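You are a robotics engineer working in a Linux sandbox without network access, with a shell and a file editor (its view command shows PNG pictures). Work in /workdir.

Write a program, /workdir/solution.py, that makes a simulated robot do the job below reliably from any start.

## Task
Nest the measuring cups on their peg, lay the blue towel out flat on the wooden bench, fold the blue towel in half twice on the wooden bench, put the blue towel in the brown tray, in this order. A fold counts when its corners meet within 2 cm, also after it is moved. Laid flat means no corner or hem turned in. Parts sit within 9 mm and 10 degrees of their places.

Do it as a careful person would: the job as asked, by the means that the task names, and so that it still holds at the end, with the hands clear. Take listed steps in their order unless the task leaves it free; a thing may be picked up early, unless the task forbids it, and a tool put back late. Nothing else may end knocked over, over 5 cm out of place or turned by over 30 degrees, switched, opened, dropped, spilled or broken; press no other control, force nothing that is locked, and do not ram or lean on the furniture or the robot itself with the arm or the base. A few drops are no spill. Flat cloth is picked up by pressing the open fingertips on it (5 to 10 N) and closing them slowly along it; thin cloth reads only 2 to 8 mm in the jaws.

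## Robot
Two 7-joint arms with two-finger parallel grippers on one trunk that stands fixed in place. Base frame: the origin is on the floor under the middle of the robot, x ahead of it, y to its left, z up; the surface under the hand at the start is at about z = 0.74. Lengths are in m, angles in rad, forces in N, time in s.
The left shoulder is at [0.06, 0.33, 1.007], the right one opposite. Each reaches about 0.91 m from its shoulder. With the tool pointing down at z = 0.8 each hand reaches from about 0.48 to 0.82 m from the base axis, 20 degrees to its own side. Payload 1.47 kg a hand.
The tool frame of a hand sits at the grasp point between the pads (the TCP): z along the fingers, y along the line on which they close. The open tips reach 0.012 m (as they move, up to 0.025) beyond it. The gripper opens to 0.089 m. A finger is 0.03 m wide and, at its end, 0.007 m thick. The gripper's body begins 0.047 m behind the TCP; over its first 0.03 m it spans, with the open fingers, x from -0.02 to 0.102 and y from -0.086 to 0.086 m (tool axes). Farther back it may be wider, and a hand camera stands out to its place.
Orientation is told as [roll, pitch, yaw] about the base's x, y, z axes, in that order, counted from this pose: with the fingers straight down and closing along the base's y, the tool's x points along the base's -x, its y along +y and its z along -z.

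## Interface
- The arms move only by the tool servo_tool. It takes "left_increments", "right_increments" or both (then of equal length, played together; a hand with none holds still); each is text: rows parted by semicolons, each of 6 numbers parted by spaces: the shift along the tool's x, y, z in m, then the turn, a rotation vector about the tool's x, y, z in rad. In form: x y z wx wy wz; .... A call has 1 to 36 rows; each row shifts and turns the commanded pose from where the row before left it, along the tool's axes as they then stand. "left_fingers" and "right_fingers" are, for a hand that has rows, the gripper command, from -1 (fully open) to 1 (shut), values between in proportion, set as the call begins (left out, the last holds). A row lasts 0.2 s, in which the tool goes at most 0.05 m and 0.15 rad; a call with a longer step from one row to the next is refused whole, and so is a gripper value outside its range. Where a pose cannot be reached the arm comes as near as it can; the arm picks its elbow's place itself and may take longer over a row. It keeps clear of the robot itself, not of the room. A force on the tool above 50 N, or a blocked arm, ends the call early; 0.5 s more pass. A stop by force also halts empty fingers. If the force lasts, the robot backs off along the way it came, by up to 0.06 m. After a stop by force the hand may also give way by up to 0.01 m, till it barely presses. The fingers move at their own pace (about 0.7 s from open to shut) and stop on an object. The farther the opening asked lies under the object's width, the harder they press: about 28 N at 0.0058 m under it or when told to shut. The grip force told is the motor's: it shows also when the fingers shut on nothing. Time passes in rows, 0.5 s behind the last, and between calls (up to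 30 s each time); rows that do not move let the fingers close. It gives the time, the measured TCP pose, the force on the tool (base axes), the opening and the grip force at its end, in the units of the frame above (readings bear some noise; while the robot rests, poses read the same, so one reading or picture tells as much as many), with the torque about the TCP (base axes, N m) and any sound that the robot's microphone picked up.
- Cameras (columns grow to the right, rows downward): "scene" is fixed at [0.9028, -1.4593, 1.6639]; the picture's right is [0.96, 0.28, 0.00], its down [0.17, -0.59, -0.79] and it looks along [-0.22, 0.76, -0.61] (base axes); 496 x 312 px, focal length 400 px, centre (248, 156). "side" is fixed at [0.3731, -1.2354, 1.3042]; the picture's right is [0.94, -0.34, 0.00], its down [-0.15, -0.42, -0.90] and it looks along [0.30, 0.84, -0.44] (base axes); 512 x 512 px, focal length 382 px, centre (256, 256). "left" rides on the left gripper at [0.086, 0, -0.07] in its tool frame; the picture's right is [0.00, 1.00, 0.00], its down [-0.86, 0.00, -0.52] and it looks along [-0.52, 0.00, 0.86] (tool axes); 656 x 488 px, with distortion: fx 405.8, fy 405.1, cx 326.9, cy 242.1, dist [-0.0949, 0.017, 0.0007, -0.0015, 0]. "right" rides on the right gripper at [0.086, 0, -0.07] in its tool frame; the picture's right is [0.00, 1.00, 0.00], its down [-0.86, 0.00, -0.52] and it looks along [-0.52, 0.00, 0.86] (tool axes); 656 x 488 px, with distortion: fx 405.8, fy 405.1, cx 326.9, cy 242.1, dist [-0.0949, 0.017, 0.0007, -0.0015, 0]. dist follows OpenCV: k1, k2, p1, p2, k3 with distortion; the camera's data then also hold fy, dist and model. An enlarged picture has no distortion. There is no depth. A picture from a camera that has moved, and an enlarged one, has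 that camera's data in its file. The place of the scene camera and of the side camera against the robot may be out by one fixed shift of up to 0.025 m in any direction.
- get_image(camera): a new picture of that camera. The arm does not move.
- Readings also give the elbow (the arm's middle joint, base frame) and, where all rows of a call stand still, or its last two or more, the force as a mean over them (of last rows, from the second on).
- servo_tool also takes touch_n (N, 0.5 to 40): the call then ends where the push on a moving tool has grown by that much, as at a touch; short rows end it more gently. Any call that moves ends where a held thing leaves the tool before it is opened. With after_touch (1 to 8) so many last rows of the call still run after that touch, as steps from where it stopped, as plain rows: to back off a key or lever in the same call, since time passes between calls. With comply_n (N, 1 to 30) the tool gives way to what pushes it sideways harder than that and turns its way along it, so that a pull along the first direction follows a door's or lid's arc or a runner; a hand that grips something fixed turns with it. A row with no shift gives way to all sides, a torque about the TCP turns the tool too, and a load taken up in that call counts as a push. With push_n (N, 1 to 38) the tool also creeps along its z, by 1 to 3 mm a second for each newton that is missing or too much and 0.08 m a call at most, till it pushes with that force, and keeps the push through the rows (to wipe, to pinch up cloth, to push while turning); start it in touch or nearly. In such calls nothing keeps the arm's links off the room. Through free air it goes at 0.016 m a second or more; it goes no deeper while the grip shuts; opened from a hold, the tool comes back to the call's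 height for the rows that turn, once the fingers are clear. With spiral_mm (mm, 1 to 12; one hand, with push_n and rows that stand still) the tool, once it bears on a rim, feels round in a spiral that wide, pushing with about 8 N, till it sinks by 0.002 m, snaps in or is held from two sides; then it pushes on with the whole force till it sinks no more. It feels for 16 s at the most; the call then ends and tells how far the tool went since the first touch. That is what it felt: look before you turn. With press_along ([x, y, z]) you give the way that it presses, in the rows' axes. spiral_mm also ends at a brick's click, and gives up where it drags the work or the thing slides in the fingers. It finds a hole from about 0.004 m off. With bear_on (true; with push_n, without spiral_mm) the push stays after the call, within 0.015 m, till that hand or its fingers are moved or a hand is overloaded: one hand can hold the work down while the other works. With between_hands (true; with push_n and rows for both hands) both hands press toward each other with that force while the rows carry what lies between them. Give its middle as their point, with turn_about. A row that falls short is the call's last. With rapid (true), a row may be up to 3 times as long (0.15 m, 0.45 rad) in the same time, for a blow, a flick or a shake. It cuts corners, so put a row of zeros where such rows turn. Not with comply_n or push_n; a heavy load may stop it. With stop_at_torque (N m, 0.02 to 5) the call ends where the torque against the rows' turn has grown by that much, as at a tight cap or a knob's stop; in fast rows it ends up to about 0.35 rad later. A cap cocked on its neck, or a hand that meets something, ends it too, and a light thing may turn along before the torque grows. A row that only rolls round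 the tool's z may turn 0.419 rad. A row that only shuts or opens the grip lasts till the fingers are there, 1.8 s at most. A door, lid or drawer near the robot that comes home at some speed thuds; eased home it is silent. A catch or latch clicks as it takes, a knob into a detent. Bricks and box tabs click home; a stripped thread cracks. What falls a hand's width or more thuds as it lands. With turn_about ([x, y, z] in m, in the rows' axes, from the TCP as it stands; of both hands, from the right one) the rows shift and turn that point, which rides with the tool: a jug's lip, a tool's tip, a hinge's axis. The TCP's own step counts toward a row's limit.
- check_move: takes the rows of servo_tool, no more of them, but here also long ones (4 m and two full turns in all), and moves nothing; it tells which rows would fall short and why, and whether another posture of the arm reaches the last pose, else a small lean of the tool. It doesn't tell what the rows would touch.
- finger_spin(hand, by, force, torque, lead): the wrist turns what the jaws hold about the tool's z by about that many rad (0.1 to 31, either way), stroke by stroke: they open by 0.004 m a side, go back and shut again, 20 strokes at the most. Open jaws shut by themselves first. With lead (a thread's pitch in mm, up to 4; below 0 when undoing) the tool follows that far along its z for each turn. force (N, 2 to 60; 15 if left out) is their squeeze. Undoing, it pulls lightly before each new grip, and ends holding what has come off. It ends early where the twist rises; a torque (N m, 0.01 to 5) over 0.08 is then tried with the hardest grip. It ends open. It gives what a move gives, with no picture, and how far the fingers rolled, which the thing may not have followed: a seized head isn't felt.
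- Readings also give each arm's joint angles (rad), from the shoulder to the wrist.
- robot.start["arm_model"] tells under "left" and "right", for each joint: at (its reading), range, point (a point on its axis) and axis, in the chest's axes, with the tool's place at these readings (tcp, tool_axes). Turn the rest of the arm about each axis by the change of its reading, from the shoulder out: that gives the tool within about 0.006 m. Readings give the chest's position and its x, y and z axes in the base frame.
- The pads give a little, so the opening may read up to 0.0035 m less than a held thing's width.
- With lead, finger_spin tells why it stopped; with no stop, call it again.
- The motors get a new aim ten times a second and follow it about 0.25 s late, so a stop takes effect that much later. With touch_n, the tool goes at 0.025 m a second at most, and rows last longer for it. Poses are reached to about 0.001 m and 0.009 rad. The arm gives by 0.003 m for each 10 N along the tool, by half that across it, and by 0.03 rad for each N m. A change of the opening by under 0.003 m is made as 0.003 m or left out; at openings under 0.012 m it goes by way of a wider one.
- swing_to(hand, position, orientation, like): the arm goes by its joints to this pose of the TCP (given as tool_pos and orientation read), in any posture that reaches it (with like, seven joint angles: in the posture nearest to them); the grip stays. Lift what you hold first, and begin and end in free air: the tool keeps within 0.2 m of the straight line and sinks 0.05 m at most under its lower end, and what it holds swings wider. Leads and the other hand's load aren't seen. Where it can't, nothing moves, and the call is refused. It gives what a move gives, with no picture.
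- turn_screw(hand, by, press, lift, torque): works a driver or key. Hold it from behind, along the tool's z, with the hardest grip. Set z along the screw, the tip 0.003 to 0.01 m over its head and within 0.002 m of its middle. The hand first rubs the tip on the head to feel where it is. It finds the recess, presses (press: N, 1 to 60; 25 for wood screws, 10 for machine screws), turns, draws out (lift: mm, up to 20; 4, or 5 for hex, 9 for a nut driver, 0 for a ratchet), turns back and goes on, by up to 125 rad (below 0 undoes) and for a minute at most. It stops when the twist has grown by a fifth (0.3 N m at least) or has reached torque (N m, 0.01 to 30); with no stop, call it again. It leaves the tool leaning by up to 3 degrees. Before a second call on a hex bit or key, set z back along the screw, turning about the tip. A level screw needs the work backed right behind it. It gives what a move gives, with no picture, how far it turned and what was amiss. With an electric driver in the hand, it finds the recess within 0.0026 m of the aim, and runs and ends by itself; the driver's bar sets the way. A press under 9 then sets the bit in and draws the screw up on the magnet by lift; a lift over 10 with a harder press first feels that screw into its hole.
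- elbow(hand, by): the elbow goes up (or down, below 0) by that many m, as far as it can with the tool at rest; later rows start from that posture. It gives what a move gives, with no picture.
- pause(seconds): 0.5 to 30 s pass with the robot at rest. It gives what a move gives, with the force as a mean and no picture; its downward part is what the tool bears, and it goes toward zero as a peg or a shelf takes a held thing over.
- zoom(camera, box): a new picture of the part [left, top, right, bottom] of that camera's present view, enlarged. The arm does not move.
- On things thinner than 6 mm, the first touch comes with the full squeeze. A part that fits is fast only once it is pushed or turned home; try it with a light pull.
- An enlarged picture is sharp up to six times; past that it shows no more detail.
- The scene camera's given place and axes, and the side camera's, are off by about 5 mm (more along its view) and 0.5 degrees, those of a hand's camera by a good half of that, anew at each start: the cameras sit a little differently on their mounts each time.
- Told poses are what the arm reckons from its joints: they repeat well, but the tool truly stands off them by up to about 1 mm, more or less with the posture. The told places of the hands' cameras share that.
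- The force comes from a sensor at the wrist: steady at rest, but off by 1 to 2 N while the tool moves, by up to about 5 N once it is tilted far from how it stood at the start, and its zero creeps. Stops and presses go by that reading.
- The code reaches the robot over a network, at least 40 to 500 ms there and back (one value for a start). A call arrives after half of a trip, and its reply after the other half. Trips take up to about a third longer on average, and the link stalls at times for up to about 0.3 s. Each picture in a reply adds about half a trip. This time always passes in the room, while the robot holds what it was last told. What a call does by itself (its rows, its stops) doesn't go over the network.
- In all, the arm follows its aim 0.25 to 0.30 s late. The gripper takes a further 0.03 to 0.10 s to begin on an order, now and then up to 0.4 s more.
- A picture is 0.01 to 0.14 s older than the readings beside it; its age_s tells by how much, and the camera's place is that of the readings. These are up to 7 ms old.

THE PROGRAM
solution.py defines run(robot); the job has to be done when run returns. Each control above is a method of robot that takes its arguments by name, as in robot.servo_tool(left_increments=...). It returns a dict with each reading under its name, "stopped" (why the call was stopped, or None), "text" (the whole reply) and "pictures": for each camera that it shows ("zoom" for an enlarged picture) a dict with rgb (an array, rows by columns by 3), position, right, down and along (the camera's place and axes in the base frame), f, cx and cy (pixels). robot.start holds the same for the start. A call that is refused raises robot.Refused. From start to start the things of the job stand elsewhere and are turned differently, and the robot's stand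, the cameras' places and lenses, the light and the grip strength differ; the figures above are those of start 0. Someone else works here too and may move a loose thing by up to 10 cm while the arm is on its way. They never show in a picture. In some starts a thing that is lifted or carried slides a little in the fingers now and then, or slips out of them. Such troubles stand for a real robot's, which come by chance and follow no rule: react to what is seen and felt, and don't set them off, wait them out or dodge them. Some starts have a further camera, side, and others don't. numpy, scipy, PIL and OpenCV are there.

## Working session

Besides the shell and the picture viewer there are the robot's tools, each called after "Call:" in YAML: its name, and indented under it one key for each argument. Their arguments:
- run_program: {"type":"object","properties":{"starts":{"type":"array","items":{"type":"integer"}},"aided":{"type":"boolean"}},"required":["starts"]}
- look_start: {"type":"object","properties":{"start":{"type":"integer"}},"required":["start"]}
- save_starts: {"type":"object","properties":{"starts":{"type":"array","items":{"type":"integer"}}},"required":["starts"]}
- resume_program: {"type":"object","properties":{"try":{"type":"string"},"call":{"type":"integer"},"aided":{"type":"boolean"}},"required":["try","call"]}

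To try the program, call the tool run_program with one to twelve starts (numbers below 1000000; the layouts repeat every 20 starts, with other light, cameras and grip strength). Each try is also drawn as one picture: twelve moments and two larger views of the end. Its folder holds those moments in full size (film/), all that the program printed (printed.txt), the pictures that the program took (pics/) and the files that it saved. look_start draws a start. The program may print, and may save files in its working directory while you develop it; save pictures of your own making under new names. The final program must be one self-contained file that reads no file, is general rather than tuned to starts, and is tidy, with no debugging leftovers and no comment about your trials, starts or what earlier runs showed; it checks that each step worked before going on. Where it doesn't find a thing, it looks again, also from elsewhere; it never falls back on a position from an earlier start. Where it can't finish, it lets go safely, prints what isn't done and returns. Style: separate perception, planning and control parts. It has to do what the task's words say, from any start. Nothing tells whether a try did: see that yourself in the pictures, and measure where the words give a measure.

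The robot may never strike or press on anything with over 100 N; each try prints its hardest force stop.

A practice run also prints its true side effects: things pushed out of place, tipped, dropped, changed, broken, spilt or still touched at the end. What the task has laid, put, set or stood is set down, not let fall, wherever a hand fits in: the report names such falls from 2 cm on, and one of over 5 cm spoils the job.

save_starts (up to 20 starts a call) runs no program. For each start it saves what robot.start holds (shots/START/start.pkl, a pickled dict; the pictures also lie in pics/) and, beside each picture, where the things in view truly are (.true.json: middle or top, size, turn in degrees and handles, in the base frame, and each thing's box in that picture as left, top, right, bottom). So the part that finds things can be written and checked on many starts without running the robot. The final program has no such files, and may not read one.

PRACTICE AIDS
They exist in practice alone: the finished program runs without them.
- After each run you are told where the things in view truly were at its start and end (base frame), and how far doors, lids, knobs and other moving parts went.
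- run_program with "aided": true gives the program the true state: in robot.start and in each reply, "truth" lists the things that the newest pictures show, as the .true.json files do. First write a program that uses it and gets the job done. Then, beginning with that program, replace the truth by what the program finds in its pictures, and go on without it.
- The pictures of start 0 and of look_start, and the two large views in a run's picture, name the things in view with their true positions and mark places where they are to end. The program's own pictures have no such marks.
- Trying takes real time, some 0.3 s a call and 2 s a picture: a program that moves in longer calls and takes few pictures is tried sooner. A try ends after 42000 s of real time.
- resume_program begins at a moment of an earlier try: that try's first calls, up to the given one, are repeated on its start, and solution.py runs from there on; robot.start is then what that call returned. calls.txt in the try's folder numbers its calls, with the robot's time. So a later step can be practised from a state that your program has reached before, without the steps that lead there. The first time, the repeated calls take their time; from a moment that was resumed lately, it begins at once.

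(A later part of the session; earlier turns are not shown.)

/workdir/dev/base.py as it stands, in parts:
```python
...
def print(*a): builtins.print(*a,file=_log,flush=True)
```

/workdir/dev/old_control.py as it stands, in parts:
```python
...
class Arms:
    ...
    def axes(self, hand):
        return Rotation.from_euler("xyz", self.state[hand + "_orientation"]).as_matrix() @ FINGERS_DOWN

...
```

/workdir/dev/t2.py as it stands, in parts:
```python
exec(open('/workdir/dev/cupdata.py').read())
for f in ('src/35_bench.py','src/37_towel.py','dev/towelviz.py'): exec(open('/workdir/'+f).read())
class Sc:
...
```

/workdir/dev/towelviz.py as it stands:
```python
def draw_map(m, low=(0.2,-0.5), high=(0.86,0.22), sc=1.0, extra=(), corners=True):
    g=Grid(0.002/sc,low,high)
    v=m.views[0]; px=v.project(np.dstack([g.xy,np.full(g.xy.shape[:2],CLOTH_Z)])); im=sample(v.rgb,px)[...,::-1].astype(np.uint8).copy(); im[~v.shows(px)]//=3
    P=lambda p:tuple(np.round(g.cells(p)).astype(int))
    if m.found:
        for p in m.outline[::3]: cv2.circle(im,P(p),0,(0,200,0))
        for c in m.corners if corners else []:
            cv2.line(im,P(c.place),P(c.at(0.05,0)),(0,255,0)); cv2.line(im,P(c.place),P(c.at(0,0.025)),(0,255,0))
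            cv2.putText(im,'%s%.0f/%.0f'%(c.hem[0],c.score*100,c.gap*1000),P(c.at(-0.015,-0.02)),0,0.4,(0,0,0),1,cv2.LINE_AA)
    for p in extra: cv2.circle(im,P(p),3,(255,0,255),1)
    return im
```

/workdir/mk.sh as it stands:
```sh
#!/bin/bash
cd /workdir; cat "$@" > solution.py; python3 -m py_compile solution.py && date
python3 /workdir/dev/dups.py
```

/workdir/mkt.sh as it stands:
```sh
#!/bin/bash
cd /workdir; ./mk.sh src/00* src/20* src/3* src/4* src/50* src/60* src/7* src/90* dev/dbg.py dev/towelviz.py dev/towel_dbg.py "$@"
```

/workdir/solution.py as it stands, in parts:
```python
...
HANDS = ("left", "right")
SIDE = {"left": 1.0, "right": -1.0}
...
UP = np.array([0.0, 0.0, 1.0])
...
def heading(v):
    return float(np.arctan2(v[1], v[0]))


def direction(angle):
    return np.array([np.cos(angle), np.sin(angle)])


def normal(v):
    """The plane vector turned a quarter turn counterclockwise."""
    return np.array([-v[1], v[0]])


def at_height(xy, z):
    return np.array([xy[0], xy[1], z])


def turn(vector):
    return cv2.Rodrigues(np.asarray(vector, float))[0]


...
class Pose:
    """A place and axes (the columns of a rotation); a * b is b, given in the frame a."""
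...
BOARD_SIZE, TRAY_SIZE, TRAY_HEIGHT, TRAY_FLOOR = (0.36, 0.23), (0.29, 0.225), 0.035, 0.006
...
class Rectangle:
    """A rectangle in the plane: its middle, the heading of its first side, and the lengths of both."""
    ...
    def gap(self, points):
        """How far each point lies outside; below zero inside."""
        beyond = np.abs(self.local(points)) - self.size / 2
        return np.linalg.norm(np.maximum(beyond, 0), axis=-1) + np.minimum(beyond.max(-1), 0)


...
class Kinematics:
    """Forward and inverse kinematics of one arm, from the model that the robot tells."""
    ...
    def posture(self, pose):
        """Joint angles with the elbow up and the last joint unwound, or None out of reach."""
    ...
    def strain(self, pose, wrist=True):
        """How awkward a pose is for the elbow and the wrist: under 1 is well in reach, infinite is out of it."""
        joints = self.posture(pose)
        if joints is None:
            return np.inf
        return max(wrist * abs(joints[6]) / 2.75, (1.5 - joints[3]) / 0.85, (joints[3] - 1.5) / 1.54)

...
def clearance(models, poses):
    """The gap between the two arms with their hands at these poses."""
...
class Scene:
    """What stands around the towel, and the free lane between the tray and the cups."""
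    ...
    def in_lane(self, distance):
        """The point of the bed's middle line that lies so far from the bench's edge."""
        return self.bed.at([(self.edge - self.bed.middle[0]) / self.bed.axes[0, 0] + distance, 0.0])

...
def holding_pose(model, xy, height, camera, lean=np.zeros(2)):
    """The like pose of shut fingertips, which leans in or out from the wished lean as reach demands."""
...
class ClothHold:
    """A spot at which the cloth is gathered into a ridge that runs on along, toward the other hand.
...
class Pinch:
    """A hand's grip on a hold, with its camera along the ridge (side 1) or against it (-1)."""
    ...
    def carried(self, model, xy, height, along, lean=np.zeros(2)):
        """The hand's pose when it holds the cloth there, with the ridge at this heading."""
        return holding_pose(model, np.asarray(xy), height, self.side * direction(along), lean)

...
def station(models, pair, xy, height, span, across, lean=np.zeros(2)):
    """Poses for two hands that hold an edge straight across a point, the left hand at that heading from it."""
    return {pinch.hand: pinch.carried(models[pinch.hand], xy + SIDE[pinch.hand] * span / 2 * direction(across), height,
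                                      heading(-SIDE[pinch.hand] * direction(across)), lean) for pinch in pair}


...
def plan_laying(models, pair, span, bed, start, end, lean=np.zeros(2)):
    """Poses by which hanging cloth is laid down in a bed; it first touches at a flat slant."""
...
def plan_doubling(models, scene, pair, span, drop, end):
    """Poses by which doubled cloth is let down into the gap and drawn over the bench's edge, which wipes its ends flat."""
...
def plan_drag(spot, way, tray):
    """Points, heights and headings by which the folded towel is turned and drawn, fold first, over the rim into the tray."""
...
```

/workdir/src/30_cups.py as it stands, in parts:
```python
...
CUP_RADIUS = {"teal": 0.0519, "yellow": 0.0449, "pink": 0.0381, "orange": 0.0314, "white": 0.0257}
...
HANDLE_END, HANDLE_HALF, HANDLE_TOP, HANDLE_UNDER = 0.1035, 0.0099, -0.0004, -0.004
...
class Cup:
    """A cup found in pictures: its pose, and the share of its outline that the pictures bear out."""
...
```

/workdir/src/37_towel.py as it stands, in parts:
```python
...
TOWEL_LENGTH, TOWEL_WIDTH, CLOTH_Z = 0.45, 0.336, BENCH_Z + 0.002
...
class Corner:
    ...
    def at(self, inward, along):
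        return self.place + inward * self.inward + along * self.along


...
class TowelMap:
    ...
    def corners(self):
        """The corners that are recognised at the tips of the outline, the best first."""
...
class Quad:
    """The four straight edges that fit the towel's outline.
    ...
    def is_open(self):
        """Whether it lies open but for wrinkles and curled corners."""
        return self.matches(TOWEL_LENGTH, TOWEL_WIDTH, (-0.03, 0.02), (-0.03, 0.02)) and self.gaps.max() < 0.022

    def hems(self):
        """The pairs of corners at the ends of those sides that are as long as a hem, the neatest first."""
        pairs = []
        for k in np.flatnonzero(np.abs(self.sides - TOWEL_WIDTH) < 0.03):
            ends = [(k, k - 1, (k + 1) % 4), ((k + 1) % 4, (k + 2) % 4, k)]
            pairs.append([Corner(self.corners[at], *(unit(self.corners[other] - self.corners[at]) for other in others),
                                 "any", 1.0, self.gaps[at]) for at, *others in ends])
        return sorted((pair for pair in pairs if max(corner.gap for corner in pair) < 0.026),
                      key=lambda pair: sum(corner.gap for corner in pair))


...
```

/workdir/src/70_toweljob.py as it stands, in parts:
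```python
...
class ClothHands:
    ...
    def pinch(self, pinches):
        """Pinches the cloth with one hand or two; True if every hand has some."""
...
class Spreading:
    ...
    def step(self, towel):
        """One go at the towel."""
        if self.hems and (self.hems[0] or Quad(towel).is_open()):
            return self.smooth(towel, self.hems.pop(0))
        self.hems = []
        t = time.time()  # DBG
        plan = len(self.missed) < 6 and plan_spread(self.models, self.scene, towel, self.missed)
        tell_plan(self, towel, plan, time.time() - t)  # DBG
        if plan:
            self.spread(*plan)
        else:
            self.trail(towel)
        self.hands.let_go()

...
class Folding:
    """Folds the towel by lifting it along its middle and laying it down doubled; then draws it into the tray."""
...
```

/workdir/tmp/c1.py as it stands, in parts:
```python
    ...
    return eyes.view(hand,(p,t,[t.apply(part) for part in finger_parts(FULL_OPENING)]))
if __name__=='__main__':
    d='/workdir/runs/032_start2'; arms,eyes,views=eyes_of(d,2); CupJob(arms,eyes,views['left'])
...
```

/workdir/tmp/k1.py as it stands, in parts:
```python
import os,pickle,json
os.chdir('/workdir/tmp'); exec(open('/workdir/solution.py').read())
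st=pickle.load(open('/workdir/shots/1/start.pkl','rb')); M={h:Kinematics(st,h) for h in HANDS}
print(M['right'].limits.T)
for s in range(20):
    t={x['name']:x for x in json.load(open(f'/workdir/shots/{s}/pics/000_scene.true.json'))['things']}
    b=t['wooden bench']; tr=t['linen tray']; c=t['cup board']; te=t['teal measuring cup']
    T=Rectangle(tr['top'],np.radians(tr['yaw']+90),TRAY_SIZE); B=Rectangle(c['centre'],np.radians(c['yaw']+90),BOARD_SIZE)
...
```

```bash
cd /workdir; python3 - <<'E'
p='src/70_toweljob.py'; s=open(p).read()
a='''        if self.hems and (self.hems[0] or Quad(towel).is_open()):
'''
b='''        if self.hems and (Quad(towel).has_far_hem() if self.hems[0] else Quad(towel).is_open()):
'''
assert a in s; open(p,'w').write(s.replace(a,b))
p='src/37_towel.py'; s=open(p).read()
a='''    def hems(self):
'''
b='''    def has_far_hem(self):
        return abs(self.sides[3] - TOWEL_WIDTH) < 0.06 and min(self.sides[[0, 2]]) > 0.27 and max(self.gaps[[0, 3]]) < 0.06

    def hems(self):
'''
open(p,'w').write(s.replace(a,b))
E
./mkt.sh dev/run_t6.py; cat > tmp/k2.py <<'E'
import os,pickle,json,sys
os.chdir('/workdir/tmp'); exec(open('/workdir/solution.py').read())
st=pickle.load(open('/workdir/shots/1/start.pkl','rb')); M={h:Kinematics(st,h) for h in HANDS}
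def scene_of(s):
    t={x['name']:x for x in json.load(open(f'/workdir/shots/{s}/pics/000_scene.true.json'))['things']}
    b=t['wooden bench']; tr=t['linen tray']; c=t['cup board']; te=t['teal measuring cup']
    T=Rectangle(tr['top'],np.radians(tr['yaw']+90),TRAY_SIZE); B=Rectangle(c['centre'],np.radians(c['yaw']+90),BOARD_SIZE)
    yaw=np.radians(te['yaw']-90); cup=Cup('teal',Pose(at_height(np.array(te['centre'][:2])-(HANDLE_END-CUP_RADIUS['teal'])/2*direction(yaw),0.792),turn(yaw*UP)))
    return Scene(b['top'][0]-.40,T,B,[cup])
def rep(tag,sts):
    hs=list(sts[0]); 
    S={h:[M[h].strain(s[h],wrist=False) for s in sts] for h in hs}; W={h:[(M[h].posture(s[h]) if M[h].posture(s[h]) is not None else np.full(7,np.nan))[6] for s in sts] for h in hs}
    return '%s '%tag+' '.join('%s %.2f w%.1f..%.1f l%.1f'%(h[0],max(S[h]),min(W[h]),max(W[h]),max(np.arccos(-s[h].axes[2,2]) for s in sts)) for h in hs)+(' c%.0f'%(1000*min(clearance(M,s) for s in sts)) if len(hs)==2 else '')
if __name__=='__main__':
  for s in range(20):
    sc=scene_of(s); bed=sc.bed; out=['%2d bed %s %.2f room %.0f'%(s,np.round(bed.middle,3),bed.angle,1000*bed.gap(sc.obstacles).min())]
    R=Rectangle(bed.middle,bed.angle,(0.45,0.336)); c=R.corners()
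    pair=Folding.pair(R.at([[-0.18,0.168],[-0.18,-0.168]]),(0.02,0.02),(1,1))
    out.append(rep('lay',plan_laying(M,pair,0.294,R,R.middle+0.21*R.axes[0],sc.over_gap,-0.5*R.axes[0])))
    out.append(rep('far',[{h:holding_pose(M[h],R.at([0.215,SIDE[h]*0.156]),0,-SIDE[h]*R.axes[1]) for h in HANDS}]))
    out.append(rep('f1',plan_doubling(M,sc,pair,0.294,0.202,0.257)))
    pair=Folding.pair(np.array([sc.in_lane(0.287),sc.in_lane(0.055)]),(0.02,0.035),(-1,1)); mid=(pair[0].hold.spot+pair[1].hold.spot)/2; ac=heading(pair[1].hold.along)
    sts=[{p.hand:p.pose for p in pair}]+[station(M,pair,mid,h,0.168,ac) for h in (0.09,0.185)]+[station(M,pair,(mid+sc.over_gap)/2,0.185,0.168,(ac+np.pi/2)/2,-0.2*bed.axes[0])]+plan_doubling(M,sc,pair,0.168,0.145,0.285)
    out.append(rep('f2',sts))
    way=bed.axes[0]; pinch=Pinch('right',ClothHold(sc.in_lane(0.3),normal(way),-way),1,0.045,-0.5*way)
    out.append(rep('carry',[{'right':pinch.pose}]+[{'right':pinch.carried(M['right'],xy,h,a+np.pi/2,-0.3*direction(a))} for xy,h,a in plan_drag(sc.in_lane(0.29),way,sc.tray)]))
    print(' | '.join(out))
  print(np.round([np.r_[xy,h,a] for xy,h,a in plan_drag(sc.in_lane(0.29),way,sc.tray)],3))
E
grep -n "class Cup" -A12 src/30_cups.py | head -30; python3 tmp/k2.py
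```

```text
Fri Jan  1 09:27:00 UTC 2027
96:class Cup:
97-    """A cup found in pictures: its pose, and the share of its outline that the pictures bear out."""
98-
99-    def __init__(self, name, pose, share=0.0):
100-        self.name, self.pose, self.share = name, pose, share
101-
102-    @property
103-    def tilt(self):
104-        return float(np.arccos(np.clip(self.pose.axes[2, 2], -1, 1)))
105-
106-    def parts(self):
107-        return [self.pose.apply(part) for part in cup_parts(self.name)]
108-
 0 bed [ 0.53  -0.114] 0.00 room 53 | lay l 0.82 w-1.2..-0.9 l0.7 r 0.89 w-1.5..-1.4 l0.6 c58 | far l 0.90 w-1.2..-1.2 l0.1 r 0.49 w-1.5..-1.5 l0.0 c80 | f1 l 0.62 w-1.1..-0.8 l0.5 r 0.88 w-1.5..-1.3 l0.5 c58 | f2 l 0.52 w0.8..2.4 l0.5 r 0.84 w-1.4..0.6 l0.5 c13 | carry r 0.61 w-1.3..-0.5 l0.5
 1 bed [ 0.53  -0.031] 0.00 room 37 | lay l 0.90 w-1.3..-1.1 l0.6 r 0.83 w-1.4..-1.2 l0.6 c58 | far l 0.88 w-1.3..-1.3 l0.0 r 0.64 w-1.4..-1.4 l0.0 c76 | f1 l 0.74 w-1.3..-1.0 l0.5 r 0.82 w-1.3..-1.1 l0.5 c58 | f2 l 0.65 w0.7..2.2 l0.5 r 0.74 w-1.3..0.8 l0.5 c4 | carry r 0.78 w-1.2..0.0 l0.5
 2 bed [ 0.48  -0.088] 0.00 room 40 | lay l 0.79 w-1.2..-0.9 l0.6 r 0.92 w-1.4..-1.3 l0.5 c58 | far l 0.48 w-1.2..-1.2 l0.0 r 0.08 w-1.4..-1.4 l0.0 c76 | f1 l 0.72 w-1.2..-0.8 l0.5 r 0.94 w-1.4..-1.2 l0.5 c58 | f2 l 0.60 w0.8..2.4 l0.5 r 0.88 w-1.3..0.8 l0.5 c13 | carry r 0.82 w-1.2..-0.1 l0.5
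 3 bed [ 0.53  -0.096] 0.00 room -29 | lay l 0.90 w-1.2..-1.0 l0.7 r 0.93 w-1.4..-1.4 l0.6 c58 | far l 0.77 w-1.2..-1.2 l0.1 r 0.51 w-1.5..-1.5 l0.0 c80 | f1 l 0.65 w-1.2..-0.8 l0.5 r 0.87 w-1.4..-1.3 l0.5 c58 | f2 l 0.54 w0.7..2.3 l0.5 r 0.82 w-1.4..0.7 l0.5 c13 | carry r 0.81 w-1.3..0.1 l0.5
 4 bed [ 0.48  -0.083] 0.10 room 35 | lay l 0.88 w-1.1..-0.8 l0.5 r 0.90 w-1.5..-1.4 l0.5 c58 | far l 0.24 w-1.1..-1.1 l0.0 r 0.22 w-1.5..-1.5 l0.0 c76 | f1 l 0.69 w-1.1..-0.8 l0.5 r 0.95 w-1.5..-1.2 l0.5 c58 | f2 l 0.58 w0.9..2.4 l0.5 r 0.89 w-1.4..0.7 l0.5 c13 | carry r 0.72 w-1.3..-0.4 l0.5
 5 bed [ 0.48 -0.07] 0.00 room 39 | lay l 0.86 w-1.2..-1.0 l0.6 r 0.91 w-1.4..-1.3 l0.5 c58 | far l 0.41 w-1.2..-1.2 l0.0 r 0.10 w-1.4..-1.4 l0.0 c76 | f1 l 0.75 w-1.2..-0.8 l0.5 r 0.92 w-1.4..-1.1 l0.5 c58 | f2 l 0.64 w0.8..2.4 l0.5 r 0.86 w-1.3..0.8 l0.5 c13 | carry r 0.80 w-1.2..-0.2 l0.5
 6 bed [ 0.48  -0.051] 0.00 room 38 | lay l 0.86 w-1.2..-1.0 l0.5 r 0.89 w-1.4..-1.2 l0.5 c58 | far l 0.35 w-1.2..-1.2 l0.0 r 0.12 w-1.4..-1.4 l0.0 c76 | f1 l 0.78 w-1.2..-0.8 l0.5 r 0.91 w-1.4..-1.1 l0.5 c58 | f2 l 0.67 w0.7..2.3 l0.5 r 0.83 w-1.3..0.8 l0.5 c13 | carry r 0.77 w-1.2..-0.2 l0.5
 7 bed [ 0.48  -0.086] 0.00 room 39 | lay l 0.78 w-1.2..-0.9 l0.6 r 0.93 w-1.4..-1.3 l0.5 c58 | far l 0.47 w-1.2..-1.2 l0.0 r 0.08 w-1.4..-1.4 l0.0 c76 | f1 l 0.72 w-1.2..-0.8 l0.5 r 0.94 w-1.4..-1.2 l0.5 c58 | f2 l 0.61 w0.8..2.4 l0.5 r 0.88 w-1.3..0.8 l0.5 c13 | carry r 0.80 w-1.2..-0.3 l0.5
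 8 bed [ 0.53  -0.032] 0.00 room 41 | lay l 0.91 w-1.3..-1.1 l0.6 r 0.96 w-1.4..-1.2 l0.6 c58 | far l 0.89 w-1.3..-1.3 l0.0 r 0.63 w-1.4..-1.4 l0.0 c76 | f1 l 0.74 w-1.3..-1.0 l0.5 r 0.82 w-1.4..-1.1 l0.5 c58 | f2 l 0.65 w0.7..2.3 l0.5 r 0.74 w-1.3..0.8 l0.5 c5 | carry r 0.77 w-1.2..-0.1 l0.5
 9 bed [ 0.48 -0.06] 0.00 room 35 | lay l 0.90 w-1.2..-1.0 l0.5 r 0.90 w-1.4..-1.2 l0.5 c58 | far l 0.38 w-1.2..-1.2 l0.0 r 0.11 w-1.4..-1.4 l0.0 c76 | f1 l 0.76 w-1.2..-0.8 l0.5 r 0.92 w-1.4..-1.1 l0.5 c58 | f2 l 0.66 w0.7..2.4 l0.5 r 0.84 w-1.3..0.8 l0.5 c13 | carry r 0.71 w-1.2..-0.3 l0.5
10 bed [ 0.48  -0.105] 0.00 room 40 | lay l 0.88 w-1.1..-0.9 l0.5 r 0.94 w-1.4..-1.4 l0.5 c58 | far l 0.56 w-1.2..-1.2 l0.0 r 0.06 w-1.5..-1.5 l0.0 c76 | f1 l 0.69 w-1.1..-0.8 l0.5 r 0.95 w-1.5..-1.3 l0.5 c58 | f2 l 0.57 w0.8..2.4 l0.5 r 0.90 w-1.4..0.7 l0.5 c13 | carry r 0.71 w-1.3..-0.4 l0.5
11 bed [ 0.53  -0.027] 0.00 room 16 | lay l 0.89 w-1.3..-1.1 l0.6 r 0.85 w-1.3..-1.2 l0.6 c58 | far l 0.85 w-1.3..-1.3 l0.0 r 0.65 w-1.4..-1.4 l0.0 c76 | f1 l 0.75 w-1.3..-1.0 l0.5 r 0.81 w-1.3..-1.1 l0.5 c58 | f2 l 0.66 w0.6..2.2 l0.5 r 0.74 w-1.3..0.8 l0.5 c4 | carry r 0.82 w-1.1..-0.4 l0.5
12 bed [ 0.48  -0.055] 0.00 room 59 | lay l 0.87 w-1.2..-1.0 l0.5 r 0.89 w-1.4..-1.2 l0.5 c58 | far l 0.36 w-1.2..-1.2 l0.0 r 0.12 w-1.4..-1.4 l0.0 c76 | f1 l 0.77 w-1.2..-0.8 l0.5 r 0.91 w-1.4..-1.1 l0.5 c58 | f2 l 0.67 w0.7..2.3 l0.5 r 0.84 w-1.3..0.8 l0.5 c13 | carry r 0.74 w-1.2..-0.3 l0.5
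13 bed [ 0.48  -0.082] 0.00 room 36 | lay l 0.95 w-1.2..-0.9 l0.6 r 0.94 w-1.4..-1.3 l0.5 c58 | far l 0.46 w-1.2..-1.2 l0.0 r 0.09 w-1.4..-1.4 l0.0 c76 | f1 l 0.73 w-1.2..-0.8 l0.5 r 0.93 w-1.4..-1.2 l0.5 c58 | f2 l 0.62 w0.8..2.4 l0.5 r 0.87 w-1.3..0.8 l0.5 c13 | carry r 0.76 w-1.2..-0.3 l0.5
14 bed [0.48 0.04] 0.00 room 38 | lay l 0.88 w-1.3..-1.2 l0.5 r 0.81 w-1.2..-1.0 l0.5 c58 | far l 0.14 w-1.4..-1.4 l0.0 r 0.32 w-1.2..-1.2 l0.0 c76 | f1 l 0.90 w-1.4..-1.0 l0.5 r 0.79 w-1.2..-0.9 l0.5 c58 | f2 l 0.82 w0.6..2.2 l0.5 r 0.69 w-1.2..1.0 l0.5 c-0 | carry r 0.64 w-1.0..-0.3 l0.5
15 bed [0.48  0.002] 0.00 room 39 | lay l 0.89 w-1.3..-1.1 l0.5 r 0.91 w-1.3..-1.1 l0.5 c58 | far l 0.21 w-1.3..-1.3 l0.0 r 0.22 w-1.3..-1.3 l0.0 c76 | f1 l 0.85 w-1.3..-1.0 l0.5 r 0.85 w-1.3..-0.9 l0.5 c58 | f2 l 0.76 w0.7..2.3 l0.5 r 0.75 w-1.2..0.9 l0.5 c6 | carry r 0.72 w-1.1..-0.2 l0.5
16 bed [ 0.48  -0.071] 0.00 room 40 | lay l 0.86 w-1.2..-1.0 l0.6 r 0.91 w-1.4..-1.3 l0.5 c58 | far l 0.42 w-1.2..-1.2 l0.0 r 0.10 w-1.4..-1.4 l0.0 c76 | f1 l 0.74 w-1.2..-0.8 l0.5 r 0.93 w-1.4..-1.1 l0.5 c58 | f2 l 0.64 w0.8..2.4 l0.5 r 0.86 w-1.3..0.8 l0.5 c13 | carry r 0.87 w-1.2..-0.0 l0.5
17 bed [ 0.48  -0.041] 0.00 room 37 | lay l 0.81 w-1.2..-1.0 l0.5 r 0.88 w-1.3..-1.2 l0.5 c58 | far l 0.32 w-1.2..-1.2 l0.0 r 0.14 w-1.4..-1.4 l0.0 c76 | f1 l 0.79 w-1.2..-0.9 l0.5 r 0.90 w-1.4..-1.1 l0.5 c58 | f2 l 0.69 w0.7..2.3 l0.5 r 0.82 w-1.3..0.9 l0.5 c13 | carry r 0.89 w-1.2..0.2 l0.5
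18 bed [ 0.48  -0.064] 0.00 room 36 | lay l 0.93 w-1.2..-1.0 l0.5 r 0.90 w-1.4..-1.2 l0.5 c58 | far l 0.39 w-1.2..-1.2 l0.0 r 0.11 w-1.4..-1.4 l0.0 c76 | f1 l 0.76 w-1.2..-0.8 l0.5 r 0.92 w-1.4..-1.1 l0.5 c58 | f2 l 0.65 w0.8..2.4 l0.5 r 0.85 w-1.3..0.8 l0.5 c13 | carry r 0.69 w-1.2..-0.4 l0.5
19 bed [ 0.53  -0.052] 0.00 room 40 | lay l 0.93 w-1.2..-1.0 l0.6 r 0.88 w-1.4..-1.3 l0.6 c58 | far l 0.74 w-1.3..-1.3 l0.0 r 0.59 w-1.4..-1.4 l0.0 c78 | f1 l 0.71 w-1.2..-0.9 l0.5 r 0.84 w-1.4..-1.1 l0.5 c58 | f2 l 0.62 w0.7..2.3 l0.5 r 0.77 w-1.3..0.8 l0.5 c7 | carry r 0.80 w-1.2..0.1 l0.5
[[ 0.549 -0.089  0.035 -0.314]
 [ 0.532 -0.122  0.035 -0.628]
 [ 0.506 -0.149  0.035 -0.942]
 [ 0.472 -0.166  0.035 -1.257]
 [ 0.435 -0.172  0.039 -1.571]
 [ 0.398 -0.166  0.043 -1.885]
 [ 0.398 -0.178  0.05  -1.885]
 [ 0.404 -0.197  0.06  -1.885]
 [ 0.415 -0.22   0.072 -1.885]
 [ 0.427 -0.248  0.085 -1.885]
 [ 0.44  -0.281  0.085 -1.885]
 [ 0.452 -0.318  0.085 -1.885]
 [ 0.46  -0.359  0.082 -1.885]
 [ 0.463 -0.404  0.063 -1.885]
 [ 0.46  -0.451  0.043 -1.885]
 [ 0.448 -0.502  0.024 -1.885]]
```

```bash
cd /workdir && ls && ls src dev && wc -l src/* && ./mkt.sh dev/run_t6.py && wc -l solution.py && cat dev/run_t6.py
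```

```text
__pycache__
cupsum.sh
dev
fl.sh
maps.py
mk.sh
mkt.sh
pics
runs
shots
shots.py
show.py
solution.py
src
src_bak_015
src_bak_029
src_bak_030
src_bak_032
src_bak_034
src_bak_cups
start0
sum.sh
tmp
tools_sheet.py
dev:
base.py
callpic.py
colours.py
colours2.py
cupdata.py
dbg.py
dups.py
exp1.py
exp2.py
exp3.py
exp4.py
exp5.py
exp6.py
exp_common.py
fake.py
fit_dims.py
fit_fingers.py
fsheet.py
kin.py
offline.py
old_control.py
proto_fold.py
queue.json
run_cups.py
run_e1.py
run_e2.py
run_e3.py
run_e4.py
run_e5.py
run_e6.py
run_t1.py
run_t2.py
run_t3.py
run_t4.py
run_t5.py
run_t6.py
stack.py
t1.py
t2.py
t3.py
t4.py
t5.py
t6.py
t7.py
t8.py
t9.py
test_cups.py
test_grasp.py
test_mount.py
test_mount2.py
test_rect.py
towel_dbg.py
towelviz.py
truth.py
wsheet.py
zoommap.py

src:
00_head.py
20_vision.py
30_cups.py
35_bench.py
37_towel.py
40_plan.py
42_plan_cups.py
44_plan_towel.py
50_control.py
60_cupjob.py
70_toweljob.py
90_run.py
   131 src/00_head.py
   248 src/20_vision.py
   227 src/30_cups.py
   104 src/35_bench.py
   191 src/37_towel.py
   138 src/40_plan.py
   173 src/42_plan_cups.py
   296 src/44_plan_towel.py
   150 src/50_control.py
   243 src/60_cupjob.py
   295 src/70_toweljob.py
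    14 src/90_run.py
  2210 total
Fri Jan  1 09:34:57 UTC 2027
2383 solution.py
def run(robot):
    r, arms, eyes, hands = setup(robot, type(robot).__name__ != 'Fake')
    job, t0, n, scene = TowelJob(hands), r.t, start_no(), hands.scene
    STYLE.update(side=0.02, two=n % 2, tent=(0.08, 0.05)[n // 2 % 2], scoop=(0.22, 0.5)[n // 4 % 2]); log('STYLE', STYLE)
    stage, target, gos = None, scene.bed.middle, 0
    while r.t < t0 + (520 if stage is None else 650):
        FOLDED[0] = stage is not None
        towel = job.find(target, 0.58 if stage in (None, 1) else 0.45)
        if not towel: return log('LOST')
        q = Quad(towel)
        if stage: fold_errors(r, ('fold1', 'fold2', 'tray')[stage - 1])
        elif towel.area > 0.88 * 0.1512: corner_errors(r, q); log('RESULT flat', q.is_flat(), q.is_open(), 'look', NLOOK[0], 't', r.t - t0)
        if stage is None and not job.spreading.hems and (q.is_flat() or q.is_open() and gos >= 4):
            stage, target, gos = 1, job.folding.first(q), 0
        elif stage == 1 and 0.068 < towel.area < 0.088:
            stage, target = 2, job.folding.second(q)
        elif stage == 2 and 0.034 < towel.area < 0.046:
            stage, target = 3, job.folding.put_away(q)
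        else:
            gos += bool(job.spreading.hems)
            job.spreading.step(towel); stage, target = None, scene.bed.middle
```

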